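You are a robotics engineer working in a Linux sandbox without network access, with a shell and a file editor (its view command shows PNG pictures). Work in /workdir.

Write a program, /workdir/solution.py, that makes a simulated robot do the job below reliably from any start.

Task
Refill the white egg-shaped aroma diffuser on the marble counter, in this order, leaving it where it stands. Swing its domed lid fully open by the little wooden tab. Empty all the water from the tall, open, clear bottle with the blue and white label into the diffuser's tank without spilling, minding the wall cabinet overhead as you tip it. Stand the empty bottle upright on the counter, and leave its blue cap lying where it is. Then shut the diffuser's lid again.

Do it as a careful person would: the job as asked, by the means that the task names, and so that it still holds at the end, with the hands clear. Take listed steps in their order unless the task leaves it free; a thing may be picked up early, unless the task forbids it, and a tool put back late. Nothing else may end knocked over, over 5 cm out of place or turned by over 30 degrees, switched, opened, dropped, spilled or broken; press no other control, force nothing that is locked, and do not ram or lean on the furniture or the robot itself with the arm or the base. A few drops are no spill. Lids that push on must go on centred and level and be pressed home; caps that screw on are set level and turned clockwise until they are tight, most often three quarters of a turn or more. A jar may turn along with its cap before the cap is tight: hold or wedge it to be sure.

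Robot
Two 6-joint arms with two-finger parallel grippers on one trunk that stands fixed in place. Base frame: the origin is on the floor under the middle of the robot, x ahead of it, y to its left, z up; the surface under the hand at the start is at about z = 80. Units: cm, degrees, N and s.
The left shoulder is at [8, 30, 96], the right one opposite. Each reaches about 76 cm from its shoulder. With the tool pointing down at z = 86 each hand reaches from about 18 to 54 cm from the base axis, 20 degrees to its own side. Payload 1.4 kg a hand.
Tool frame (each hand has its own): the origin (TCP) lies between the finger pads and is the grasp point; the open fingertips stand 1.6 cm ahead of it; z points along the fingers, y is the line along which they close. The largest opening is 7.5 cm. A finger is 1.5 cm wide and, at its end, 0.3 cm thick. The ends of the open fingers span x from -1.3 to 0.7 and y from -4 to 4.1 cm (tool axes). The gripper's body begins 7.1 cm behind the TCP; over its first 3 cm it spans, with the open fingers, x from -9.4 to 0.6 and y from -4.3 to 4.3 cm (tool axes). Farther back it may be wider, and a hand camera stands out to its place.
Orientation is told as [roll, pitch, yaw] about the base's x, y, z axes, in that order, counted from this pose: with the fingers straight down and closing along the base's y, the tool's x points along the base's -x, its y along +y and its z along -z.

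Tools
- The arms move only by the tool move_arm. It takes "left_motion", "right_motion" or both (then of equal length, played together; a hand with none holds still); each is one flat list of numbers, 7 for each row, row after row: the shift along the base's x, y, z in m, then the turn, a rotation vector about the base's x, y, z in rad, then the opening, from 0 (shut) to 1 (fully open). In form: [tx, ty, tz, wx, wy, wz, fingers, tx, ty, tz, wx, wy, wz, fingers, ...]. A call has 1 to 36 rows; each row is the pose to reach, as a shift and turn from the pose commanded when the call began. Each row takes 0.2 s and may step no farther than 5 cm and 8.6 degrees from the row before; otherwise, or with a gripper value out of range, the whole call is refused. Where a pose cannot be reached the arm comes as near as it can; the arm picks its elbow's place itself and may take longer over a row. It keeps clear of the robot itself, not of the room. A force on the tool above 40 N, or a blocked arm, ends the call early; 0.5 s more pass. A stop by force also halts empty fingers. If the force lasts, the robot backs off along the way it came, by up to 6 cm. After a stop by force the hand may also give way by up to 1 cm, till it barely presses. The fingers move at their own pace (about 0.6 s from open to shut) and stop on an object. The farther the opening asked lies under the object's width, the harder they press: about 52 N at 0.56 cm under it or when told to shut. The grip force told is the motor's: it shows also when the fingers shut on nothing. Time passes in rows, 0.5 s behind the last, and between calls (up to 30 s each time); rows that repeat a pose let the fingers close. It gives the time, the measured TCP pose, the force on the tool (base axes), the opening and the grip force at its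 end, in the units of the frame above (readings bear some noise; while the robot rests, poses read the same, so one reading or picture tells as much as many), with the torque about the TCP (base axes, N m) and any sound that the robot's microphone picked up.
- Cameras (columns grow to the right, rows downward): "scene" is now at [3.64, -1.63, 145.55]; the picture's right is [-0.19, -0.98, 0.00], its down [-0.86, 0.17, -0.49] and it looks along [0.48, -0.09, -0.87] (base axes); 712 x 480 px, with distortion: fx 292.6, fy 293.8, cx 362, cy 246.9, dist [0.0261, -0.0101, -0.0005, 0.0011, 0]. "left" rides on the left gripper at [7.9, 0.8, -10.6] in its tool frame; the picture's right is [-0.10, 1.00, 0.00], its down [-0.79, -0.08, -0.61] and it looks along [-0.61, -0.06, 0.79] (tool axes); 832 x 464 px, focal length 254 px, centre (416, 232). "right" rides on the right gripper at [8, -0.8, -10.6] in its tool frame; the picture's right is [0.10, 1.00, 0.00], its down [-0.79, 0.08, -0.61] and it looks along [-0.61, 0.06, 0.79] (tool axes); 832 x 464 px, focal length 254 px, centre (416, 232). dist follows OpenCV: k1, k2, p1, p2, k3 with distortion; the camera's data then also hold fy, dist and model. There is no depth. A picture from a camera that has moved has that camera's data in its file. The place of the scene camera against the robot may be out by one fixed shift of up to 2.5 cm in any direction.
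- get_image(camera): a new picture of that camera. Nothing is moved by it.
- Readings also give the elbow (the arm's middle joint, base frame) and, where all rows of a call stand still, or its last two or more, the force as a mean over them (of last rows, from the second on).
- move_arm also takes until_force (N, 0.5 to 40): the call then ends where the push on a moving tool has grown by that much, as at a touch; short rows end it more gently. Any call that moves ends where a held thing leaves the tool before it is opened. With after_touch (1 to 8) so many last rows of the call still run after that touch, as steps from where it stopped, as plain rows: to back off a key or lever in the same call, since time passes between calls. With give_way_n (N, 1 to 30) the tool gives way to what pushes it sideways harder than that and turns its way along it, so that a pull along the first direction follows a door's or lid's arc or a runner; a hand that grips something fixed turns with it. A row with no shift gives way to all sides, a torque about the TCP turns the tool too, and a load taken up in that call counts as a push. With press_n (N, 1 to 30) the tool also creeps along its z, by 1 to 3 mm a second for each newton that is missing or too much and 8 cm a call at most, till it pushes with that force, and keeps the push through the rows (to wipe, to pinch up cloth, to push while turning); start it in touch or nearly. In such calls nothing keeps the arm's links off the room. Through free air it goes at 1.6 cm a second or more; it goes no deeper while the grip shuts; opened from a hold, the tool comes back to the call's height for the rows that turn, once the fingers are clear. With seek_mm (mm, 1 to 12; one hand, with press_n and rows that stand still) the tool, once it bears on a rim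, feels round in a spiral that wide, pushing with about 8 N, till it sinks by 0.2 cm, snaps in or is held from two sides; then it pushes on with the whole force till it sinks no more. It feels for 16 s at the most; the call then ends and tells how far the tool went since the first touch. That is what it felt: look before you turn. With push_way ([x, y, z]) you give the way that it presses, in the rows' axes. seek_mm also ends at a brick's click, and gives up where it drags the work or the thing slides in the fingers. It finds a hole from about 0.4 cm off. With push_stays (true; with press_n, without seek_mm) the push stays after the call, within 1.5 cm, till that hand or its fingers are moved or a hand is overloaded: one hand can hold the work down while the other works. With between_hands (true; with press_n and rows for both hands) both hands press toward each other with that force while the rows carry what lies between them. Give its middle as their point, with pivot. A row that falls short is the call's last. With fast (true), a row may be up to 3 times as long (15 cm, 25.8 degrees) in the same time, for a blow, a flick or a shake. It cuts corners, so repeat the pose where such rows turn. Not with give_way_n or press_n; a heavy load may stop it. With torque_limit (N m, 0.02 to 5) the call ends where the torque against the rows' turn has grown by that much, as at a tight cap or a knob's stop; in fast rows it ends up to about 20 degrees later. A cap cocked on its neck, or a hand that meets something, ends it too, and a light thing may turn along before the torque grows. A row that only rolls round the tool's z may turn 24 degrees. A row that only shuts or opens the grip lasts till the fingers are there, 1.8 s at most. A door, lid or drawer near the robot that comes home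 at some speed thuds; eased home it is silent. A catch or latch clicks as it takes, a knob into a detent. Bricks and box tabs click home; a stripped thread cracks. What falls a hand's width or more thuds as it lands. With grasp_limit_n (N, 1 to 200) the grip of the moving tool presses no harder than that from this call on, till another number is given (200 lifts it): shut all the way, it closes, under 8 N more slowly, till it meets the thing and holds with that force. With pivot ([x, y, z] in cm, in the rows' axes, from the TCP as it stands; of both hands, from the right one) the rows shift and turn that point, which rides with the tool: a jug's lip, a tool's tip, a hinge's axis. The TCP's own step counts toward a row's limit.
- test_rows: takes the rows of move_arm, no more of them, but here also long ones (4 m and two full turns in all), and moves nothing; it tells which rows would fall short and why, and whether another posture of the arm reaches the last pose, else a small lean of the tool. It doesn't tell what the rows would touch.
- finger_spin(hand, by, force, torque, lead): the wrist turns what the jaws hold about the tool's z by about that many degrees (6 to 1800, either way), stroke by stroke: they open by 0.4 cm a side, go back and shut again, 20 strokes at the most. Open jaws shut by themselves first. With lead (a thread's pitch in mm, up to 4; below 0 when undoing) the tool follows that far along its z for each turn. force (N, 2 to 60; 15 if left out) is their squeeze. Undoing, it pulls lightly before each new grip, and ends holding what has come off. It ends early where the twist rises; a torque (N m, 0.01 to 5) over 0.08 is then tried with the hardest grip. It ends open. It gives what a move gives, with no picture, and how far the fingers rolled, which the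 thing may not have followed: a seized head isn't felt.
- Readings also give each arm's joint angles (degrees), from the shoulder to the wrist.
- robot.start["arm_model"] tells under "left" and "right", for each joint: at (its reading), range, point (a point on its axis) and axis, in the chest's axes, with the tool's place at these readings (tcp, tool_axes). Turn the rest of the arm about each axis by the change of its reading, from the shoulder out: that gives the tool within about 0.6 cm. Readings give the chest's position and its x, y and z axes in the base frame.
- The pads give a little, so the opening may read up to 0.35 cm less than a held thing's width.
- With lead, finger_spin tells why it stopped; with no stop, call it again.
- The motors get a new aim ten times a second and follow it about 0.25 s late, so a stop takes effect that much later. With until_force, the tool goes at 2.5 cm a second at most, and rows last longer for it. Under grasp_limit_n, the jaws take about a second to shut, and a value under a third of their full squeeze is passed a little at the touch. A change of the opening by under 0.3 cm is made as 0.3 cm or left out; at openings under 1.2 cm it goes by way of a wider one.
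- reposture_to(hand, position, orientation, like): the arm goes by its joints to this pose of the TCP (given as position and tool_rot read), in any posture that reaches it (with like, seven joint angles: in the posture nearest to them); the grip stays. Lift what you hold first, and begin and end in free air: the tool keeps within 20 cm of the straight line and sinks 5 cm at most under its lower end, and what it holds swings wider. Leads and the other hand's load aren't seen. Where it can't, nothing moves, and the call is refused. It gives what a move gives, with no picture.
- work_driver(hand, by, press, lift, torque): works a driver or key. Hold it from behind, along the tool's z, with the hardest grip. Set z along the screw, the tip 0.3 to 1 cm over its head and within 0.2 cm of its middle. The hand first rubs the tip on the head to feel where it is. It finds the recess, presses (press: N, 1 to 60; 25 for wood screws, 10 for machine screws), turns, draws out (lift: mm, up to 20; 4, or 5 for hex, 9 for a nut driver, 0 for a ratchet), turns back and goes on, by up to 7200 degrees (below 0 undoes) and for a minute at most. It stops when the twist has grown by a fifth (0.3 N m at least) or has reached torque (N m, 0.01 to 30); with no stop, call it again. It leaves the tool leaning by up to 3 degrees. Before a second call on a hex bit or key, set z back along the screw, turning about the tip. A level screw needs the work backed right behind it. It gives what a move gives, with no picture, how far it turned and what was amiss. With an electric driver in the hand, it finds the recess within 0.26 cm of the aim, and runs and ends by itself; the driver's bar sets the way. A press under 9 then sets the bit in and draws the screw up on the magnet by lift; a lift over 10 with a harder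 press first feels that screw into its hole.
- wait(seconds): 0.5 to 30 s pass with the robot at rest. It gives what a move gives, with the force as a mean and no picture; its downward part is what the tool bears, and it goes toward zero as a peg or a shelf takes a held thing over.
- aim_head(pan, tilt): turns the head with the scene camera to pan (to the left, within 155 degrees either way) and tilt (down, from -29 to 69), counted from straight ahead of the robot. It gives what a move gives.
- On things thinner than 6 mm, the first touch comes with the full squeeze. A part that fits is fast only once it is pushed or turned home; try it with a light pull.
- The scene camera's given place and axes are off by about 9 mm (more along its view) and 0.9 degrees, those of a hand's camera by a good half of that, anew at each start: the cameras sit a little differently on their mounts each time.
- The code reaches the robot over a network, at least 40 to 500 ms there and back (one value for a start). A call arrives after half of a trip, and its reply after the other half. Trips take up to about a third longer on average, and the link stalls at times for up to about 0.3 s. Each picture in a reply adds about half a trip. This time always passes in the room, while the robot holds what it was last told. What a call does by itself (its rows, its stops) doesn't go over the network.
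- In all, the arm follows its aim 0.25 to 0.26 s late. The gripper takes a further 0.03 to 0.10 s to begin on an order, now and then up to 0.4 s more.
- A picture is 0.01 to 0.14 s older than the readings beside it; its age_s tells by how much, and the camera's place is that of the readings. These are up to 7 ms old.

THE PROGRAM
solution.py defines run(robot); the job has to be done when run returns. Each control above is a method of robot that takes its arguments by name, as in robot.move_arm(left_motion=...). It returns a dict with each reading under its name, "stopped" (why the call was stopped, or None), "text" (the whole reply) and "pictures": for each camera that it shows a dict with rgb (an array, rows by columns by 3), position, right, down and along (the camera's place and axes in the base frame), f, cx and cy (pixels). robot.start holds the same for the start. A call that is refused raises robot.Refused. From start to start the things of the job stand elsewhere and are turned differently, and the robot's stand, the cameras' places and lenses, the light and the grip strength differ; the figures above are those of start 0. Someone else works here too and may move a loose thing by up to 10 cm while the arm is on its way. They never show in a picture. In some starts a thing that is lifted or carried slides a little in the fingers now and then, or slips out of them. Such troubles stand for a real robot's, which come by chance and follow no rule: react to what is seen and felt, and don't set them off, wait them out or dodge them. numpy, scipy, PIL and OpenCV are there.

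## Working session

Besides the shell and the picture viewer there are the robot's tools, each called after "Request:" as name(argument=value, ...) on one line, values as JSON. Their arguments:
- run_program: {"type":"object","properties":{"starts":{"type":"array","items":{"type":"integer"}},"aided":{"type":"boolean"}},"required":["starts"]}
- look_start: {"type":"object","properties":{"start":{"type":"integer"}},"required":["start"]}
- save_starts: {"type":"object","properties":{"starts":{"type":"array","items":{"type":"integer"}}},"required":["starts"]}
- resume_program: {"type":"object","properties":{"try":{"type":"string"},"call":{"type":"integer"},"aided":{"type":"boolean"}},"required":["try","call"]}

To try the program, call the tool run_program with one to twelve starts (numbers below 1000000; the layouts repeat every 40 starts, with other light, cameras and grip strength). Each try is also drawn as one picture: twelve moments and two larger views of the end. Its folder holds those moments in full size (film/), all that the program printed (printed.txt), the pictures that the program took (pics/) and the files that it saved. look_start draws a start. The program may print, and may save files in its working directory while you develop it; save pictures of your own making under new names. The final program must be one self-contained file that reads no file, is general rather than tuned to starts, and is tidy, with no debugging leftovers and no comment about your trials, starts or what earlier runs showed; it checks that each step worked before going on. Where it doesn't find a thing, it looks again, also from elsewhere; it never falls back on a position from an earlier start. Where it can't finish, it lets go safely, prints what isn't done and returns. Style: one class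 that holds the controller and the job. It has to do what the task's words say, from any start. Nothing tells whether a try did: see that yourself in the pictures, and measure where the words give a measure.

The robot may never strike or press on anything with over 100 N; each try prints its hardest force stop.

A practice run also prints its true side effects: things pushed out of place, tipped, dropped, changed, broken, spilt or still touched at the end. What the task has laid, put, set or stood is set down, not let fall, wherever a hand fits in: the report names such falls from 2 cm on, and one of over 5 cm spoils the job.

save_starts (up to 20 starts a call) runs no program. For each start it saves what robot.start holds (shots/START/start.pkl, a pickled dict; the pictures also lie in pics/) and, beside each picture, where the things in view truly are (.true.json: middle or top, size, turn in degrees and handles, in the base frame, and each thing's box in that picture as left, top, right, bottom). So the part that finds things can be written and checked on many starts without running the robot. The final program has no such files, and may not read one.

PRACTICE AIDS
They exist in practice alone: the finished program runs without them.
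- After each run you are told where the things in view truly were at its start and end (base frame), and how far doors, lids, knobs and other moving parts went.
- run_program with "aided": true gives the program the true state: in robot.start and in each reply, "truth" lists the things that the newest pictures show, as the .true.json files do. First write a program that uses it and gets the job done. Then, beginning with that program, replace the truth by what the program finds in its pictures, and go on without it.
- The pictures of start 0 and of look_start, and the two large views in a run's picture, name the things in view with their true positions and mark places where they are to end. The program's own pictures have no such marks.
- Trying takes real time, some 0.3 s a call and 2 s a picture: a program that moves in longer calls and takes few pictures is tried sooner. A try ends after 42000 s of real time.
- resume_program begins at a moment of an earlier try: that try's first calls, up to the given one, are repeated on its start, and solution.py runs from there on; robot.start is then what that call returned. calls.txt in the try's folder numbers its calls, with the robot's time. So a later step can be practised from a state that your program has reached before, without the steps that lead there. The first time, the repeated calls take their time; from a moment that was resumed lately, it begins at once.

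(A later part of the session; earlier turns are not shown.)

```bash
cd /workdir && cat src/10_vision.py
```

```text
    # ------------------------------------------------------------------ what is known

    def start_filter(self):
        """Lay out the state with the spread of each entry."""
        spreads = {"head": [1.6] * 3 + [0.6 * DEG] * 3, "wall": [5.0], "lid": [0.1 * DEG],
                   "diffuser": DIFFUSER_SPREAD, "bottle": BOTTLE_SPREAD}
        for hand in HANDS:
            spreads[hand + " joints"] = np.radians([0.7, 1, 1, 2.5, 2, 2.5])
            spreads[hand + " base"] = [1.3] * 3 + [0.7 * DEG] * 2
            spreads[hand + " rest"] = [0.12] * 3 + [0.2 * DEG] * 3
            spreads[hand + " mount"] = [0.4] * 3 + [0.3 * DEG] * 3
        ends = np.cumsum([len(s) for s in spreads.values()])
        self.part = {name: slice(end - len(s), end) for (name, s), end in zip(spreads.items(), ends)}
        self.spread = np.concatenate(list(spreads.values()))
        self.state = np.zeros(len(self.spread))
        self.cov = np.diag(self.spread ** 2)
        for hand in HANDS:
            # However the joints are off, the fingertips stay within millimetres of their reading.
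            slope = self.slopes(lambda x: self.tool(hand, x)[0], self.entries(self.arm_parts(hand)))
            gain = self.cov @ slope.T @ np.linalg.inv(slope @ self.cov @ slope.T + 0.5 ** 2 * np.eye(3))
            self.cov -= gain @ slope @ self.cov

    @staticmethod
    def arm_parts(hand):
        return [hand + " joints", hand + " base", hand + " rest"]

    def entries(self, names):
        return np.concatenate([np.arange(len(self.state))[self.part[name]] for name in names])

    def get(self, name, x=None):
        return (self.state if x is None else x)[self.part[name]]

    def reset(self, name, value, spread):
        """Forget a part of the state and start it anew."""
        part = self.part[name]
        self.state[part] = value
        self.cov[part, :] = self.cov[:, part] = 0
        self.cov[part, part] = np.diag(np.square(spread, dtype=float))

    def loosen(self, name, spread):
        """Allow for a part of the state having changed."""
        self.cov[self.part[name], self.part[name]] += np.diag(np.square(spread, dtype=float))

    def slopes(self, function, entries, x=None):
        x = self.state if x is None else x
        here = function(x)
        slope = np.zeros((len(here), len(x)))
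        for k in entries:
            nudged = x.copy()
            nudged[k] += 1e-4
            slope[:, k] = (function(nudged) - here) * 1e4
        return slope

    def arm(self, hand, q, x=None):
        """Where the arm truly is at the joint readings q."""
        base, rest = self.get(hand + " base", x), self.get(hand + " rest", x)
        arm, lean = forward(hand, q + self.get(hand + " joints", x)), tilted(base[3:])
        for name in ("shoulder", "elbow", "wrist", "knuckle", "tcp"):
            setattr(arm, name, (getattr(arm, name) - ARM_BASE[hand]) @ lean.T + ARM_BASE[hand] + base[:3] + rest[:3])
        arm.axes = turn(rest[3:]) @ lean @ arm.axes
        return arm

    def tool(self, hand, x=None):
        arm = self.arm(hand, self.joints[hand], x)
        return arm.tcp, arm.axes

    def solve(self, hand, tcp, axes):
        """The joint readings at which the tool truly has these poses."""
        base, rest = self.get(hand + " base"), self.get(hand + " rest")
        lean = tilted(base[3:])
        tcp = (tcp - ARM_BASE[hand] - base[:3] - rest[:3]) @ lean + ARM_BASE[hand]
        return inverse(hand, tcp, (turn(rest[3:]) @ lean).T @ axes) - self.get(hand + " joints")

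    def diffuser(self, x=None):
        d = self.get("diffuser", x)
        return d[:3] + COUNTER * UP, tilted(d[3:5]) @ about(2, d[5])

    def lid(self, x=None, angle=None):
        """The frame in which the lid's shape is that of the shut lid."""
        origin, axes = self.diffuser(x)
        swung = axes @ about(1, -(self.get("lid", x)[0] if angle is None else np.asarray(angle)))
        return origin + axes @ HINGE - swung @ HINGE, swung

    def bottle_in_hand(self, x=None):
        b = self.get("bottle", x)
        return b[:3].copy(), self.grip_axes @ tilted(b[3:])

    def bottle(self, x=None):
        """The middle of the bottle's foot, and its axes."""
        if self.holder is None:
            b = self.get("bottle", x)
            return b[:3] + COUNTER * UP, tilted(b[3:])
        tcp, axes = self.tool(self.holder, x)
        foot, held = self.bottle_in_hand(x)
        return tcp + axes @ foot, axes @ held

    # ------------------------------------------------------------------ pictures

    def view(self, camera, picture=None):
        """A new picture, as channels in which light and colour cast are mere offsets."""
        picture = picture or self.robot.get_image(camera=camera)["pictures"][camera]
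        for hand in {camera, self.holder} & set(HANDS):
            self.age_rest(hand)
        rgb = cv2.GaussianBlur(np.asarray(picture["rgb"], np.float32), (0, 0), 0.7)
        logs = np.log(rgb + 12)
        return SimpleNamespace(
            camera=camera, picture=picture, grey=rgb.mean(2), light=np.log(rgb.mean(2) + 12),
            warmth=logs[..., 0] - logs[..., 2], green=logs[..., 1] - logs[..., 0])

    def camera_pose(self, view, x=None):
        if view.camera == "scene":
            p, error = view.picture, self.get("head", x)
            return p["position"] + error[:3], np.column_stack([p["right"], p["down"], p["along"]]) @ turn(error[3:])
        tcp, axes = self.tool(view.camera, x)
        error = self.get(view.camera + " mount", x)
        return tcp + axes @ (CAMERA_PLACE[view.camera] + error[:3]), axes @ turn(error[3:]) @ CAMERA_AXES[view.camera]

    @staticmethod
    def project(view, pose, points):
        p = view.picture
        local = (points - pose[0]) @ pose[1]
        depth = np.maximum(local[..., 2], 0.5)
        x, y = local[..., 0] / depth, local[..., 1] / depth
        if "dist" in p:
            k1, k2, p1, p2, k3 = p["dist"]
            rr = np.minimum(x * x + y * y, 3.0)
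            gain = 1 + rr * (k1 + rr * (k2 + rr * k3))
            x, y = (x * gain + 2 * p1 * x * y + p2 * (rr + 2 * x * x), y * gain + p1 * (rr + 2 * y * y) + 2 * p2 * x * y)
        return np.stack([p["f"] * x + p["cx"], p.get("fy", p["f"]) * y + p["cy"]], -1)

    @staticmethod
    def sample(channel, pixels):
        return map_coordinates(channel, [pixels[..., 1], pixels[..., 0]], order=1, mode="nearest")

    @staticmethod
    def in_picture(view, pixels, border=3):
        rows, columns = view.grey.shape
        return ((pixels >= border) & (pixels < [columns - border, rows - border])).all(-1)

    @staticmethod
    def depth_inside(corners, pixels):
        """How far pixels lie inside the convex hull of some corners."""
        hull = cv2.convexHull(np.clip(corners, -5000, 5000).astype(np.float32))[:, 0].astype(float)
        along = unit(np.roll(hull, -1, 0) - hull)
        offset = pixels[:, None] - hull
        return (along[:, 0] * offset[..., 1] - along[:, 1] * offset[..., 0]).min(1)

    def frames(self, view, x=None):
        """The pose of each thing that has outlines."""
        frames = {"diffuser": self.diffuser(x), "lid": self.lid(x), "bottle": self.bottle(x),
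                  "wall": (np.array([self.get("wall", x)[0], 0, COUNTER]), np.eye(3))}
        if view.camera != "scene":
            frames["fingers"] = self.tool(view.camera, x)
        return frames

    def silhouette(self, view, pose, frame, corners, spacing):
        """Points and directions, in a thing's own frame, round the outline of a convex part of it."""
        world = corners @ frame[1].T + frame[0]
        if ((world - pose[0]) @ pose[1][:, 2]).min() < 1:
            return np.zeros((0, 3)), np.zeros((0, 3))
        pixels = self.project(view, pose, world).astype(np.float32)
        first = cv2.convexHull(pixels, returnPoints=False).ravel()
        second = np.roll(first, -1)
        lengths = np.linalg.norm(pixels[second] - pixels[first], axis=1)
        reach = np.r_[0, np.cumsum(lengths)]
        count = int(np.clip(reach[-1] / spacing, 8, 110))
        at = (np.arange(count) + 0.5) * reach[-1] / count
        k = np.searchsorted(reach, at) - 1
        step = corners[second[k]] - corners[first[k]]
        return corners[first[k]] + step * ((at - reach[k]) / lengths[k])[:, None], unit(step)

    def outlines(self, view, things, x=None):
        """The outline points that the picture should show of these things."""
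        pose, frames, found = self.camera_pose(view, x), self.frames(view, x), []

        def pixels_of(frame, points):
            return self.project(view, pose, points @ frames[frame][1].T + frames[frame][0])

        def add(name, frame, points, directions, kind, keep=True):
            keep = np.broadcast_to(keep, len(points))
            found.append((np.full(keep.sum(), name), np.full(keep.sum(), frame), points[keep], directions[keep],
                          np.broadcast_to(kind, len(points))[keep]))

        if "diffuser" in things:
            foot, body, dome = revolve(FOOT_PROFILE[1:]), revolve(BODY_PROFILE), revolve(DOME_PROFILE)
            tab = TAB_MIDDLE + TAB_HALF * np.array([[i, j, k] for i in (-1, 1) for j in (-1, 1) for k in (-1, 1)])
            hulls = {"foot": pixels_of("diffuser", foot), "body": pixels_of("diffuser", body),
                     "dome": pixels_of("lid", dome), "tab": pixels_of("lid", tab)}
            points, directions = self.silhouette(view, pose, frames["diffuser"], foot, 5)
            add("foot", "diffuser", points, directions, COOLER,
                self.depth_inside(hulls["body"], pixels_of("diffuser", points)) < -3)
            for name, other, frame, corners in (("body", "dome", "diffuser", body), ("dome", "body", "lid", dome)):
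                points, directions = self.silhouette(view, pose, frames[frame], corners, 5)
                pixels = pixels_of(frame, points)
                on_wood = self.depth_inside(hulls["foot"], pixels)
                add(name, frame, points, directions, np.where(on_wood > 0, WARMER, ANY_EDGE),
                    (np.abs(on_wood) > 2) & (self.depth_inside(hulls[other], pixels) < -1)
                    & (self.depth_inside(hulls["tab"], pixels) < -4))
            points, directions = self.silhouette(view, pose, frames["lid"], tab, 2.5)
            add("tab", "lid", points, directions, COOLER,
                self.depth_inside(hulls["foot"], pixels_of("lid", points))
                < np.maximum(self.depth_inside(hulls["body"], pixels_of("lid", points)), -2))
        if "bottle" in things:
            eye = (pose[0] - frames["bottle"][0]) @ frames["bottle"][1]
            for name, radius, height, kind in (("band", BOTTLE_RADIUS, BAND_LOW, COOLER),
                                               ("band", BOTTLE_RADIUS, BAND_HIGH, WARMER),
                                               ("line", BOTTLE_RADIUS, LABEL_TOP, BLUE_LINE),
                                               ("ring", NECK_RADIUS, NECK_RING, BLUE_LINE)):
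                points = circle(radius, height, 24 if name == "ring" else 48)
                outward = unit(points * [1, 1, 0])
                facing = (outward * unit(eye - points)).sum(1)
                seen = facing > 0.15 if name == "band" else (facing > 0.1) | (eye[2] > height + 3)
                add(name, "bottle", points, np.cross(UP, outward), kind, seen)
            label = np.vstack([circle(BOTTLE_RADIUS, BAND_LOW, 48), circle(BOTTLE_RADIUS, LABEL_TOP, 48)])
            points, directions = self.silhouette(view, pose, frames["bottle"], label, 6)
            add("label", "bottle", points, directions, ANY_EDGE, np.abs(directions[:, 2]) > 0.9)
        if "wall" in things:
            points = np.array([[0, y, TILE_HEIGHT] for y in np.arange(-40, 50, 2.5)])
            add("tiles", "wall", points, np.tile([0.0, 1, 0], (len(points), 1)), TILE_EDGE)
        if "fingers" in things and view.camera != "scene":
            at = np.r_[np.linspace(0.1, 0.9, 7), 1.5, 2.5, np.linspace(3.2, 3.85, 4), np.linspace(4.1, 4.9, 7)]
            at = at[at > 2] if self.width[view.camera] < 2.5 else at
            k = at.astype(int)
            for side in (1, -1):
                corners = (FINGER_OUTLINE + [0, self.width[view.camera] / 2, 0]) * [1, side, 1]
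                step = corners[k + 1] - corners[k]
                add("fingers", "fingers", corners[k] + step * (at - k)[:, None], side * unit(step), BRIGHTER)
        name, frame, point, direction, kind = (np.concatenate(column) for column in zip(*found))
        model = SimpleNamespace(name=name, frame=frame, point=point, direction=direction, kind=kind)
        keep = self.visible(view, pose, frames, model, x)
        return SimpleNamespace(**{key: value[keep] for key, value in vars(model).items()})

    @staticmethod
    def placed(frames, model, ahead=0.0):
        world = model.point + ahead * model.direction
        for name, (origin, axes) in frames.items():
            mine = model.frame == name
            world[mine] = world[mine] @ axes.T + origin
        return world

    def visible(self, view, pose, frames, model, x):
        """Which outline points neither a thing nor an arm hides."""
        world = self.placed(frames, model)
        pixels = self.project(view, pose, world)
        keep = ((world - pose[0]) @ pose[1][:, 2] > 2) & self.in_picture(view, pixels, -40)
        distance = np.linalg.norm(pose[0] - world, axis=1)
        sight = unit(pose[0] - world)
        steps = np.minimum(np.r_[0.4, 0.8, 1.4, np.arange(2.2, 70, 1.6)], distance[:, None])
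        ray = world[:, None] + steps[..., None] * sight[:, None]
        local = {name: (ray - origin) @ axes for name, (origin, axes) in frames.items()}
        for frame, profile in (("diffuser", BODY_PROFILE), ("diffuser", FOOT_PROFILE), ("lid", DOME_PROFILE)):
            keep &= profile_distance(profile, local[frame]).min(1) > -0.12
        keep &= (profile_distance(BOTTLE_PROFILE, local["bottle"]).min(1) > 0.2) | (model.frame == "bottle")
        for hand in HANDS:
            if hand == view.camera:
                tcp, axes = frames["fingers"]
                for corners in [PALM_HULL] + [(FINGER_HULL + [0, self.width[hand] / 2, 0]) * [1, s, 1] for s in (1, -1)]:
                    inside = self.depth_inside(self.project(view, pose, corners @ axes.T + tcp), pixels)
                    keep &= (inside < -4) | (model.frame == "fingers") | ((world - tcp) @ axes[:, 0] > 1.5)
            else:
                centres, radii = self.spheres(self.arm(hand, self.joints[hand], x), self.width[hand])
                offset = centres - world[:, None]
                along = np.clip((offset * sight[:, None]).sum(-1), 0, distance[:, None])
                miss = np.linalg.norm(offset - along[..., None] * sight[:, None], axis=-1)
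                keep &= (miss > np.maximum(radii, 0.8)).all(1) | (model.frame == "fingers")
        return keep

    def drawn(self, view, model, x, ahead=0.0):
        return self.project(view, self.camera_pose(view, x), self.placed(self.frames(view, x), model, ahead))
< truncated lines 270-294 >
... curve, -1, 1)
        found = (peak > np.where(model.kind == BLUE_LINE, 0.08, 0.13)) & (peak >= 0.97 * np.maximum(before, after))
        return shift, found & self.in_picture(view, line[rows, best])

    def rough_fit(self, view, things, entries):
        """Search the filter's widest doubts for the state whose coloured outlines fall on coloured edges."""
        model = self.outlines(view, things)
        use = model.kind <= BLUE_LINE
        if use.sum() < 10:
            return self.state.copy()
        model = SimpleNamespace(**{key: value[use] for key, value in vars(model).items()})
        pixels, normals = self.normals(view, model, self.state)
        values, vectors = np.linalg.eigh(self.cov)
        root = vectors * np.sqrt(np.maximum(values, 0))
        slope = self.slopes(lambda x: self.drawn(view, model, x).ravel(), entries) @ root
        _, sizes, modes = np.linalg.svd(slope, full_matrices=False)
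        sizes, modes = sizes[:8] / math.sqrt(len(pixels)), modes[:8]
        moves, sign = slope @ modes.T, np.where(model.kind == COOLER, -1, 1)
        rows, columns = view.grey.shape
        best = np.zeros((1, len(modes)))
        for blur, width in ((5.0, 60.0), (3.5, 8.0), (2.0, 3.5), (1.5, 2.0)):
            smooth = cv2.GaussianBlur(view.warmth, (0, 0), blur)
            across, down = (cv2.Sobel(smooth, -1, i, 1 - i) * blur / 3.2 for i in (1, 0))
            valley = (cv2.GaussianBlur(view.warmth, (0, 0), 2.5 * blur) - smooth) * blur
            tries = best[self.random.integers(len(best), size=2000)]
            tries = tries + self.random.normal(size=tries.shape) * np.minimum(1.3, width / sizes)
            tries[:len(best)] = best
            at = np.rint(pixels + (tries @ moves.T).reshape(len(tries), -1, 2)).astype(int)
            u, v = np.clip(at[..., 0], 0, columns - 1), np.clip(at[..., 1], 0, rows - 1)
            strength = np.where(model.kind == BLUE_LINE, valley[v, u],
                                sign * (across[v, u] * normals[:, 0] + down[v, u] * normals[:, 1]))
            score = (np.clip(strength, -0.15, 0.4) * self.in_picture(view, at)).sum(1) - 0.25 * (tries ** 2).sum(1)
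            best = tries[np.argsort(-score)[:12]]
        return self.state + root @ modes.T @ best[0]

    def fit(self, view, things):
        """Fit the outlines of some things to a picture. Returns the new state, and how much of each outline was found."""
        if view.camera == "scene":
            names = ["head"]
        else:
            names = self.arm_parts(view.camera) + [view.camera + " mount"]
            things = tuple(things) + ("fingers",)
        if self.holder not in (None, view.camera):
            names += self.arm_parts(self.holder)
        entries = self.entries(names + [name for name in ("diffuser", "bottle", "wall") if name in things] + ["lid"])
        x, information = self.rough_fit(view, things, entries), np.linalg.inv(self.cov)
        unsure = view.camera != "scene" and np.diag(self.cov)[self.part[view.camera + " mount"]][1] > 0.04
        for reach in (6, 6, 5, 4, 3, 2.5, 2.5):
            model = self.outlines(view, things, x)
            pixels, normals = self.normals(view, model, x)
            shift, found = self.find_edges(view, model, pixels, normals, reach)
            scale = np.full(len(shift), reach / 3.5)
            if unsure and reach > 4:
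                fingers = model.kind == BRIGHTER
                far_shift, far_found = self.find_edges(view, model, pixels, normals, 20)
                shift[fingers], found[fingers], scale[fingers] = far_shift[fingers], far_found[fingers], 6
            slope = self.slopes(lambda y: (self.drawn(view, model, y) * normals).sum(1), entries, x)
            trust = found / np.where(model.kind == ANY_EDGE, 2.2, 1.2) ** 2
            step = np.zeros(len(x))
            for _ in range(4):
                weight = trust / (1 + ((shift - slope @ step) / scale) ** 2)
                total = information + slope.T @ (slope * weight[:, None])
                step = np.linalg.solve(total, slope.T @ (weight * shift) - information @ (x - self.state))
            x = x + step
        good = found & (np.abs(shift - slope @ step) < 1.3)
        due = self.in_picture(view, pixels) & ((model.kind != ANY_EDGE) | good)
        groups = {"diffuser": np.isin(model.frame, ("diffuser", "lid")), "bottle": model.frame == "bottle", "tab": model.name == "tab"}
        return SimpleNamespace(state=x, cov=np.linalg.inv(total), model=model, good=good,
                               found={name: int((good & mine).sum()) for name, mine in groups.items()},
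                               due={name: int((due & mine).sum()) for name, mine in groups.items()})

    @staticmethod
    def shows(fit, name):
        return fit.found[name] >= max(20, 0.55 * fit.due[name])

    def track(self, view, name):
        """Whether a picture shows a thing about where it is expected; if so, the filter learns from the picture."""
        things, kept = ("diffuser", "bottle", "wall"), self.cov.copy()
        fit = self.fit(view, things)
        if fit.found[name] < 0.85 * fit.due[name]:
            self.loosen(name, NUDGE[name] if name == "diffuser" or not self.holder else SLIP)
            nudged = self.fit(view, things)
            if nudged.found[name] > 1.12 * fit.found[name] + 5:
                fit = nudged
        self.note("track", view, name, fit)
        self.state, self.cov = (fit.state, fit.cov) if self.shows(fit, name) else (self.state, kept)
        return self.shows(fit, name)

    def age_rest(self, hand):
        """What the arm's model leaves unexplained holds only near the posture where it was seen."""
        keep = math.exp(-np.sum(((self.joints[hand] - self.pictured_at[hand]) / (40 * DEG)) ** 2)) * 0.95
        part = self.part[hand + " rest"]
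        self.state[part] *= keep
        self.cov[part, :] *= keep
        self.cov[:, part] *= keep
        self.loosen(hand + " rest", self.spread[part] * math.sqrt(1 - keep ** 2))
        self.pictured_at[hand] = self.joints[hand].copy()

    # ------------------------------------------------------------------ searching the counter

    def search_counter(self, view, score):
        """The place on the counter that scores best; score gets a function that reads rings round each place."""
        pose = self.camera_pose(view)
        places = np.stack(np.meshgrid(np.arange(20, 82, 0.6), np.arange(-48, 30, 0.6)), -1).reshape(-1, 2)
        facing = np.arctan2(*(pose[0][:2] - places).T[::-1])

        def ring(channel, radius, height, span=65, count=9):
            a = facing[:, None] + np.radians(np.linspace(-span, span, count))
            points = np.stack([places[:, :1] + radius * np.cos(a), places[:, 1:] + radius * np.sin(a),
                               np.full(a.shape, COUNTER + height)], -1)
            return self.sample(channel, self.project(view, pose, points))

        return places[np.argmax(score(ring))]

    def search_diffuser(self, view):
        """Look for a wooden band under a plain white body."""
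        def score(ring):
            wood = ring(view.warmth, 6.0, 2.4, 80, 11)
            white = [ring(view.warmth, r, z) for r, z in ((5.5, 5.5), (5.2, 8.3), (4.8, 10.2))]
            light = np.hstack([ring(view.light, r, z) for r, z in ((5.5, 5.5), (5.2, 8.3), (4.8, 10.2))])
            inner = np.clip(wood - ring(view.warmth, 5.4, 5.8, 60, 11), 0, 0.7).mean(1)
            outer = np.clip(wood - ring(view.warmth, 7.6, 0, 80, 11), 0, 0.7).mean(1)
            neutral = np.median(view.warmth[view.light > np.median(view.light)])
            plain = np.clip(np.abs(np.hstack(white) - neutral), 0, 0.5).mean(1)
            dark = np.clip(np.median(view.light) - light, 0, 0.5).mean(1)
            return np.minimum(inner, outer) + 0.5 * (inner + outer) - plain - dark
        return self.search_counter(view, score)

    def search_bottle(self, view):
        """Look for a blue band, a blue line and a blue ring over one another."""
        valley = cv2.GaussianBlur(view.warmth, (0, 0), 3.0) - view.warmth

        def score(ring):
            band = ring(view.warmth, BOTTLE_RADIUS, (BAND_LOW + BAND_HIGH) / 2)
            above, below = ring(view.warmth, BOTTLE_RADIUS, 6.5), ring(view.warmth, BOTTLE_RADIUS + 1, 0)
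            stripe = np.clip(np.minimum(above, below) - band, 0, 0.5).mean(1)
            line = np.clip(ring(valley, BOTTLE_RADIUS, LABEL_TOP, 165, 12), -0.1, 0.15).mean(1)
            neck = np.clip(ring(valley, NECK_RADIUS, NECK_RING, 165, 12), -0.1, 0.3).mean(1)
            return stripe + line + 1.5 * neck
        return self.search_counter(view, score)

    def tab_strength(self, view, origins, axes):
        """How much the picture shows a small wooden patch where each of these lid frames has its tab."""
        pose = self.camera_pose(view)
        offsets = np.array([[0.3, 0, 0], [0.3, 0.6, 0], [0.3, -0.6, 0]])
        world = origins[..., None, :] + np.einsum("...ij,kj->...ki", axes, TAB_MIDDLE + offsets)
        pixels = self.project(view, pose, world)
        size = view.picture["f"] * 2.3 / np.linalg.norm(world[:, 0] - pose[0], axis=1)
        around = self.sample(view.warmth, pixels[:, :1] + size[:, None, None] * circle(1, 0, 12)[:, :2])
        patch = self.sample(view.warmth, pixels).mean(1)
        return (patch - np.sort(around, 1)[:, -4]) * self.in_picture(view, pixels[:, 0])

    def search_lid(self, views, yaws, angles):
        """Of some headings of the diffuser and angles of its lid, the pair that puts the tab where the pictures have it."""
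        pairs = grid(yaws, angles).reshape(-1, 2)
        upright = tilted(self.get("diffuser")[3:5]) @ about(2, pairs[:, 0])
        swung = upright @ about(1, -pairs[:, 1])
        origins = self.diffuser()[0] + upright @ HINGE - swung @ HINGE
        strength = sum(np.clip(self.tab_strength(view, origins, swung), 0, 0.6) for view in views)
        self.note("lid search", pairs, strength)
        return pairs[np.argmax(strength)]

    def search_walls(self, view):
        """Find how far ahead the green tiles stand, and the side wall near which they end."""
        pose, xs, ys = self.camera_pose(view), np.arange(55, 105, 0.4), np.arange(-75, -30, 0.5)

        def green(x, y, heights):
            return self.sample(view.green, self.project(view, pose, grid(x, y, COUNTER + np.array(heights))))

        across = np.arange(-30, 30, 2.0)
        below, above, lowest = np.moveaxis(green(xs, across, [TILE_HEIGHT - 1, TILE_HEIGHT + 1, 1.5]), -1, 0)
        best = np.argmax(np.median(below - above, 1) + np.median(lowest - green(xs - 1.5, across, [0])[..., 0], 1))
        self.reset("wall", xs[best], [1.5])
        tiled = green([xs[best]], ys, [11, 12, 13])[0].mean(1) > np.median(0.8 * below[best] + 0.2 * above[best])
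        self.side_wall = ys[np.argmax(np.r_[tiled[:-2] & tiled[1:-1] & tiled[2:], True])] - 3

    def search(self, view, name):
        """Search a picture for the diffuser or the bottle, and believe the find only if the outlines fit."""
        kept = self.state.copy(), self.cov.copy()
        if name == "bottle":
            self.reset("bottle", [*self.search_bottle(view), 0, 0, 0], BOTTLE_SPREAD)
        else:
            self.reset("diffuser", [*self.search_diffuser(view), 0, 0, 0, 0], DIFFUSER_SPREAD)
            self.get("diffuser")[5] = self.search_lid([view], np.radians(np.arange(-180, 180, 2)), self.get("lid"))[0]
        fit = self.fit(view, (name,))
        self.note("search", view, name, fit)
        self.state, self.cov = (fit.state, fit.cov) if self.shows(fit, name) else kept
        return self.shows(fit, name)

    # ------------------------------------------------------------------ mapping what else stands about

    def covered(self, view, pose):
        """The pixels that the arms, the diffuser and the bottle fill."""
        frames = self.frames(view)
        hulls = [revolve(profile + [0.5, 0]) @ frames[name][1].T + frames[name][0] for name, profile in
                 (("diffuser", FOOT_PROFILE), ("diffuser", BODY_PROFILE), ("lid", DOME_PROFILE + [0.8, 0.3]), ("bottle", BOTTLE_PROFILE))]
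        corners = unit(grid(*[[-1, -0.4, 0.4, 1]] * 3).reshape(-1, 3))
        for hand in HANDS:
            centres, radii = self.spheres(self.arm(hand, self.joints[hand]), self.width[hand])
            hulls += [centre + corners * (radius + 0.8) for centre, radius in zip(centres, radii)]
        mask = np.zeros(view.grey.shape, np.uint8)
        for hull in hulls:
            if ((hull - pose[0]) @ pose[1][:, 2]).min() > 2:
                cv2.fillConvexPoly(mask, cv2.convexHull(self.project(view, pose, hull).astype(np.int32)), 1)
        return mask > 0

    def map_clutter(self, views):
        """Carve away the space in which any picture shows bare marble or wall; what is left stands on the counter."""
        cells, wall = grid(*map(np.arange, MAP_SIZE)) + MAP_CORNER, self.get("wall")[0]
        x, y = cells[..., 0, 0], cells[..., 0, 1]
        counter = (x > wall - COUNTER_DEPTH + 2) & (x < wall - 4) & (y > self.side_wall + 2)
        free, strange = cells[..., 2] > COUNTER + TALLEST, np.zeros_like(counter)
        for view in views:
            pose = self.camera_pose(view)
            pixels = self.project(view, pose, cells)
            shown = self.in_picture(view, pixels) & ((cells - pose[0]) @ pose[1][:, 2] > 2)
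            u, v = np.moveaxis(np.rint(pixels).astype(int) * shown[..., None], -1, 0)
            shown &= ~self.covered(view, pose)[v, u]
            marble = counter & shown[..., 0]
            light, warmth, green = (cv2.medianBlur(channel, 5) - np.median(channel[v[marble, 0], u[marble, 0]])
                                    for channel in (view.light, view.warmth, view.green))
            tiles = (np.abs(green - 0.13) < 0.09) & (np.abs(warmth + 0.13) < 0.09) & (light > -0.6)
            odd = (light < -1.0) | ~tiles & ((warmth + 1.7 * green > 0.04) | (warmth < -0.12))
            size = 2 * round(150 / np.linalg.norm(pose[0] - self.diffuser()[0])) + 1
            odd = cv2.morphologyEx(odd.astype(np.uint8), cv2.MORPH_OPEN, np.ones((size, size)))
            odd = cv2.morphologyEx(odd, cv2.MORPH_CLOSE, np.ones((2 * size + 1, 2 * size + 1)))
            self.note("mask", view, odd)
            free |= shown & (cv2.dilate(odd, np.ones((3, 3)))[v, u] == 0)
            strange |= marble & (odd[v[..., 0], u[..., 0]] > 0)
        for origin, radius in ((self.diffuser()[0], 9), (self.bottle()[0], 5)):
            strange &= np.hypot(x - origin[0], y - origin[1]) > radius
        heights = np.logical_and.accumulate(~free, axis=2).sum(2) * strange
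        # Tall things may end in thin or white tops that the pictures don't set off.
        heights = np.where(heights > 11, np.minimum(heights + 7, TALLEST), heights)
        self.note("map", heights)
        self.clutter = distance_transform_edt(cells[..., 2] >= COUNTER + heights[..., None]) - 0.5
```

```bash
cd /workdir && cat src/20_motion.py src/30_plan.py
```

```text
    # ------------------------------------------------------------------ moving

    def read(self, reply):
        for hand in HANDS:
            axes = Rotation.from_euler("xyz", reply[hand + "_tool_rot"], degrees=True).as_matrix() @ TOOL_DOWN
            told = np.radians(np.delete(reply[hand + "_joint angles"], 2))
            exact = inverse(hand, np.array(reply[hand + "_position"]), axes)
            self.joints[hand] = exact if np.abs(exact - told).max() < 0.25 * DEG else told
            self.width[hand] = reply[hand + "_gripper_width"]
            self.force[hand] = np.array(reply[hand + "_contact_force"])

    def send(self, hand, path, **options):
        """Command a row for each posture; tell whether all of them ran."""
        while len(path):
            start, aim = forward(hand, self.command[hand]), forward(hand, path)
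            turns = turn_vector(aim.axes @ start.axes.T)
            count = min(36, np.argmax(np.r_[np.linalg.norm(turns, axis=1), math.pi] > 110 * DEG))
            rows = np.column_stack([(aim.tcp - start.tcp) / 100, turns, np.full(len(path), self.opening[hand] / FULL_OPENING)])
            reply = self.robot.move_arm(**{hand + "_motion": rows[:count].ravel().tolist()}, **options)
            self.read(reply)
            if reply["stopped"] or "out of reach" in reply["text"]:
                self.command[hand] = self.joints[hand].copy()
                return False
            self.command[hand], path = path[count - 1], path[count:]
        return True

    def move(self, hand, path, speed=15.0, **options):
        """Go through some postures at up to that many cm a second, leading each joint by its friction."""
        path = np.vstack([self.joints[hand], path])
        path = along(path, np.linspace(0, 1, 20 * len(path) - 19))
        arm = forward(hand, path)
        turns = np.linalg.norm(turn_vector(arm.axes[1:] @ arm.axes[:-1].transpose(0, 2, 1)), axis=1)
        steps = np.maximum(np.linalg.norm(np.diff(arm.tcp, axis=0), axis=1), turns * 28)
        reach = np.r_[0, np.cumsum(steps + 1e-9)]
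        count = math.ceil(reach[-1] / (0.2 * speed)) + 2
        pace = np.minimum(np.minimum(np.arange(count), np.arange(count)[::-1]) + 1, 3)
        rows = along(path, np.interp(np.cumsum(pace) / pace.sum() * reach[-1], reach, np.linspace(0, 1, len(path))))
        lead = self.command[hand] - self.sag[hand] - path[0]
        for row, step in zip(rows, np.diff(rows, axis=0, prepend=path[:1])):
            lead = np.clip(lead + 4 * step, -JOINT_FRICTION, JOINT_FRICTION)
            row += self.sag[hand] + lead
        return self.send(hand, np.vstack([(self.command[hand] + rows[0]) / 2, rows]), **options)

    def follow(self, hand, path, speed=15.0):
        if not self.move(hand, path, speed):
            raise Trouble(f"the {hand} arm was stopped on its way")

    def miss(self, hand, goal):
        return np.linalg.norm(forward(hand, goal).tcp - forward(hand, self.joints[hand]).tcp)

    def settle(self, hand, goal, tolerance=0.15):
        """Correct a hand in free air till its readings show a posture."""
        for _ in range(3):
            if self.miss(hand, goal) < tolerance and np.abs(goal - self.joints[hand]).max() < 1.5 * DEG:
                return
            self.note_sag(hand)
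            self.follow(hand, goal, 4.0)

    def note_sag(self, hand):
        """Put what friction can't explain of the joints' lag down to the load."""
        lag = self.command[hand] - self.joints[hand]
        self.sag[hand] = np.clip(self.sag[hand], lag - JOINT_FRICTION, lag + JOINT_FRICTION)

    def grip(self, hand, opening, **options):
        if opening != self.opening[hand]:
            self.opening[hand] = opening
            self.send(hand, np.tile(self.command[hand], (4, 1)), **options)

    # ------------------------------------------------------------------ clearance

    @staticmethod
    def spheres(arm, width, held=None):
        """Centres and radii of balls that together hold the arm, its hand and a bottle in it."""
        finger = FINGER_BALLS + [0, width / 2, 0, 0]
        balls = np.vstack([np.stack([finger, finger * [1, -1, 1, 1]], 1).reshape(-1, 4), HAND_BALLS])
        if held is not None:
            balls = np.vstack([balls, np.column_stack([held[0] + BOTTLE_BALLS[:, :3] @ held[1].T, BOTTLE_BALLS[:, 3]])])
        links = [(arm.knuckle + 4.5 * arm.motor, 3.5), (arm.knuckle + 7.5 * arm.motor, 3.8), (arm.elbow, 6.5),
                 (arm.wrist + 2 * arm.motor, 4.3), ((arm.wrist + arm.knuckle) / 2 + 2 * arm.motor, 3.5)]
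        links += [(arm.elbow + (arm.wrist - arm.elbow) * t + 2.5 * (1 - t) * UP, 4.6) for t in (0.25, 0.45, 0.65, 0.85)]
        centres = [arm.tcp[..., None, :] + balls[:, :3] @ np.swapaxes(arm.axes, -1, -2),
                   np.stack([centre for centre, _ in links], -2)]
        return np.concatenate(centres, -2), np.r_[balls[:, 3], [radius for _, radius in links]]

    def from_clutter(self, points):
        cells = np.moveaxis(points - MAP_CORNER, -1, 0)
        return map_coordinates(self.clutter, cells, order=1, mode="nearest")

    def from_diffuser(self, points, angle=None):
        (origin, axes), (lid_origin, lid_axes) = self.diffuser(), self.lid(angle=angle)
        body, lid = (points - origin) @ axes, (points - lid_origin) @ lid_axes
        return np.minimum.reduce([profile_distance(FOOT_PROFILE, body), profile_distance(BODY_PROFILE, body),
                                  profile_distance(DOME_PROFILE, lid), box_distance(TAB_MIDDLE, TAB_HALF, lid)])

    def gaps(self, hand, q, width=None, held=None, bottle=True, swinging=None, angle=None):
        """How clear the arm is of everything in each of these postures.

        held is the pose in the hand of a bottle yet to be taken; bottle=False leaves the bottle out;
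        swinging is the lid's angle while the fingertips work at it; angle is that of a lid they must clear.
        """
        held = self.bottle_in_hand() if held is None and bottle and self.holder == hand else held
        centres, radii = self.spheres(self.arm(hand, q), self.opening[hand] if width is None else width, held)
        wall, tips = self.get("wall")[0], np.arange(len(radii)) < TIP_BALLS
        other = self.arm(OTHER[hand], self.joints[OTHER[hand]])
        cabinet = np.array([wall, 0, COUNTER + CABINET_HEIGHT + 40]), np.array([CABINET_DEPTH + 1, 90, 41])
        distances = [centres[..., 2] - COUNTER + 0.8, centres[..., 1] - self.side_wall,
                     wall - centres[..., 0] + np.where(tips, 1.5, -1.5), box_distance(*cabinet, centres),
                     box_distance(np.array([0, 0, 80]), np.array([11, 36, 20]), centres), self.from_clutter(centres),
                     np.linalg.norm(centres - (other.knuckle + other.tcp) / 2, axis=-1) - 13]
        if swinging is None:
            distances.append(self.from_diffuser(centres, angle))
        else:
            distances.append(self.from_diffuser(centres, swinging) + 0.6 + 9 * tips)
        if bottle and held is None:
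            foot, axes = self.bottle()
            distances.append(profile_distance(BOTTLE_PROFILE, (centres - foot) @ axes))
        return (np.minimum.reduce(distances) - radii).min(-1)

    def strain(self, hand, q, **case):
        """The cost of postures: how near they come to things and to the ends of the joints."""
        cost = shortfall(joint_room(q), 6 * DEG)
        able = cost < 1000
        cost[able] += shortfall(self.gaps(hand, q[able], **case) - 0.5, 2.0)
        return cost

    def route(self, hand, start, goal, spread, postures=lambda q: q):
        """Postures from start to goal, by way of two points chosen for a short and clear path."""
        ends = np.array([start, goal])
        floor = min(0.8, self.gaps(hand, postures(ends)).min() - 0.3)
        for attempt in range(4):
            vias, width = along(ends, [1 / 3, 2 / 3]), np.array([spread, spread]) * (1 + 0.4 * attempt)
            for turn_of_search in range(9):
                tries = vias + width * self.random.normal(size=(200, 2, len(start)))
                tries[0] = vias
                lines = np.concatenate([np.tile(ends[:1], (200, 1, 1)), tries, np.tile(ends[1:], (200, 1, 1))], 1)
                q = postures(along(lines, np.linspace(0, 1, 31)))
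                arm, gaps, room = forward(hand, q), self.gaps(hand, q), joint_room(q)
                steps = sum(np.linalg.norm(np.diff(p, axis=1), axis=-1) for p in (arm.tcp, arm.knuckle, 8 * q))
                worry = 1 + np.maximum(3 - gaps, 0) ** 2 + 60 * np.maximum(floor + 0.4 - gaps, 0) + 600 * np.maximum(DEG - room, 0)
                order = np.argsort(((steps + 1) * np.maximum(worry[:, 1:], worry[:, :-1])).sum(1))
                vias, width = tries[order[0]], 0.3 * width + 0.6 * tries[order[:15]].std(0)
                if turn_of_search == 0 and order[0] == 0 and gaps[0].min() > 3:
                    break
            q = postures(along(lines[order[0]], np.linspace(0, 1, 61)))
            if self.gaps(hand, q).min() > floor and joint_room(q).min() > min(0, joint_room(q[[0, -1]]).min() - 0.001):
                return q
        raise Trouble(f"no clear way for the {hand} arm")

    # ------------------------------------------------------------------ planning for the lid

    def on_tab(self, axes, angle, way):
        """For each set of tool axes, the TCP at which the shut fingertips bear on the tab, and how doubtful that is.

        way is 1 for the tab's underside and -1 for its top.
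        """
        origin, lid_axes = self.lid(angle=angle)
        points = (FINGERTIP_POINTS - FINGERTIP) @ np.swapaxes(lid_axes.T @ axes, -1, -2)
        tip = np.tile(TAB_MIDDLE, (len(points), 1))

        def top(slack):
            outside = np.maximum(points[..., 0] + tip[:, :1] - TAB_MIDDLE[0] - TAB_HALF[0], np.abs(points[..., 1]) - TAB_HALF[1])
            return (way * points[..., 2] - 3 * np.maximum(outside - slack, 0)).max(1)

        for _ in range(4):
            tip[:, 2] = TAB_MIDDLE[2] - way * (TAB_HALF[2] + top(0))
            placed = points + tip[:, None]
            gap = profile_distance(DOME_PROFILE, placed - 0.0).min(1)
            if angle < 20 * DEG:
                below = (placed - HINGE) @ about(1, -angle).T + HINGE
                gap = np.minimum(gap, profile_distance(BODY_PROFILE, below).min(1))
            tip[:, 0] = np.clip(tip[:, 0] + 0.3 - gap, 5.0, 7.0)
        doubt = top(0.3) - top(-0.3) + 3 * np.maximum(0.2 - gap, 0)
        return origin + tip @ lid_axes.T - axes @ FINGERTIP, doubt

    def plan_swing(self, start, end, bottle=True):
        """The hand, and its turn at each of the lid's angles, that best push the tab from start to end."""
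        way, plans = np.sign(end - start), []
        angles = np.linspace(start, end, math.ceil(abs(end - start) / (10.6 * DEG)) + 1)
        turns = np.radians(grid(np.arange(-72, 89, 8), np.arange(-16, 65, 8), np.arange(-108, 109, 12)))
        axes = tool_axes(*turns.reshape(-1, 3).T)
        for hand in HANDS:
            layers = np.full((len(angles), len(axes)), 2000.0)
            for layer, angle in zip(layers, angles):
                origin, lid_axes = self.lid(angle=angle)
                rough = self.solve(hand, origin + lid_axes @ (TAB_MIDDLE + [0.4, 0, -0.5 * way]) - axes @ FINGERTIP, axes)
                able = (joint_room(rough) > -3 * DEG) & (way * axes[:, :, 2] @ lid_axes[:, 2] > -0.8)
                if able.any():
                    tcp, doubt = self.on_tab(axes[able], angle, way)
                    layer[able] = 6 * doubt ** 2 + 1000 * (doubt > 1.4) + self.strain(
                        hand, self.solve(hand, tcp, axes[able]), width=0, swinging=angle, bottle=bottle)
            layers[0] *= 3
            cells, cost = cheapest_path(layers.reshape((-1,) + turns.shape[:-1]), [0.15, 0.15, 0.08])
            plans.append(SimpleNamespace(hand=hand, way=way, angles=angles, turns=turns[tuple(cells.T)], cost=cost))
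        return min(plans, key=lambda plan: plan.cost)

    def swing_postures(self, plan, angles, lead=0.0):
        """The postures of a swing at these angles of the lid, with the fingertips that far ahead of the touch."""
        postures = []
        for angle in angles:
            at = np.clip((angle - plan.angles[0]) / (plan.angles[-1] - plan.angles[0]), 0, 1)
            axes = tool_axes(*along(plan.turns, [at]).T)
            tcp = self.on_tab(axes, angle, plan.way)[0] + lead * plan.way * self.lid(angle=angle)[1][:, 2]
            postures.append(self.solve(plan.hand, tcp, axes)[0])
        return np.array(postures)

    def way_out(self, hand, q, length=5.0):
        """The straight shift on which the fingers best get clear of the diffuser and the standing bottle."""
        arm, lengths = self.arm(hand, q), np.linspace(0, length, 9)[1:]
        shifts = unit(self.random.normal(size=(500, 1, 3))) * lengths[:, None]
        fingers = FINGERTIP_POINTS + np.sign(FINGERTIP_POINTS) * [0, self.opening[hand] / 2, 0]
        points = arm.tcp + fingers @ arm.axes.T + shifts[..., None, :]
        foot, axes = self.bottle()
        free = np.minimum(self.from_diffuser(points), profile_distance(BOTTLE_PROFILE, (points - foot) @ axes)).min(-1)
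        strain = self.strain(hand, self.solve(hand, arm.tcp + shifts, arm.axes), swinging=self.get("lid")[0], bottle=False)
        return shifts[np.argmax((free / (lengths + 0.6)).min(1) - 0.06 * strain.mean(1)), -1]

    def shifted(self, hand, q, shift, shares):
        """Postures at some shares of a straight shift of the tool."""
        arm = self.arm(hand, q)
        return self.solve(hand, arm.tcp + np.multiply.outer(shares, shift), arm.axes)

    # ------------------------------------------------------------------ planning for the bottle

    @staticmethod
    def held_by(grip):
        """The bottle's foot and axes in the hand that has taken it in one of the GRIPS."""
        axes = tool_axes(0, grip[0], 0).T
        return axes @ [0, 0, -grip[1]], axes

    def holding(self, hand, held, foot, axes):
        """The postures that give a held bottle these poses."""
        tool = axes @ held[1].T
        return self.solve(hand, foot - rotate(tool, held[0]), tool)

    def beside(self, hand, held, foot, axes, share):
        """The postures that lie that share of the APPROACH short of holding an upright bottle."""
        share = np.asarray(share)[..., None]
        return self.holding(hand, held, foot + share * APPROACH[0] * axes[..., 0] + share ** 2 * APPROACH[1] * UP, axes)

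    def standing_costs(self, hand, held, places):
        """For each place on the counter, the cost and heading of the best way to take or leave the bottle there."""
        headings = np.radians(np.arange(-100, 101, 8))
        axes, feet = about(2, headings), np.column_stack([places, np.full(len(places), COUNTER)])[:, None]
        cost = sum(self.strain(hand, self.beside(hand, held, feet + lift * UP, axes, share), width=FULL_OPENING, bottle=False)
                   for share, lift in ((0, 0), (0.5, 0), (1, 0), (0, LIFT)))
        cost += 0.5 * (self.holding(hand, held, feet, axes)[..., 4] - math.pi / 2) ** 2
        return cost.min(1), headings[cost.argmin(1)]

    def pour_postures(self, hand, held, stages, choices):
        """Postures at rows of POUR, for choices of heading, way of tipping from it, extra height and shift aside."""
        tilt, short, height = np.moveaxis(stages, -1, 0)
        heading, side, extra, aside = np.moveaxis(choices, -1, 0)
        toward = about(2, heading + side)
        tipped = toward @ about(1, tilt)
        origin, axes = self.diffuser()
        lip = origin + axes @ (BODY_PROFILE[-1, 1] * UP) + rotate(toward, np.stack([-short - 0.17 * extra, aside, height + extra], -1))
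        return self.holding(hand, held, lip - tipped @ LIP, tipped @ about(2, -side))

    def plan_pour(self, hand, held):
        """The best way for this hand to tip the bottle over the open tank."""
        choices = grid(np.radians(np.arange(-80, 81, 10)), np.radians(np.arange(-100, 101, 10)), [0, 1, 2.2, 4, 6], [-1.5, 0, 1.5])
        risk = 0.9 * choices[..., 2] + 0.6 * choices[..., 3] ** 2 + 0.8 * np.cos(choices[..., 1]) ** 2
        layers = np.array([self.strain(hand, self.pour_postures(hand, held, stage, choices), width=2 * BOTTLE_RADIUS,
                                       held=held, angle=LID_OPEN) + risk * (1 if stage[0] > 60 * DEG else 0.1) for stage in POUR])
        cells, cost = cheapest_path(layers, [0.2, 0.2, 0.1, 0.2])
        return SimpleNamespace(choices=choices[tuple(cells.T)], cost=cost)
```

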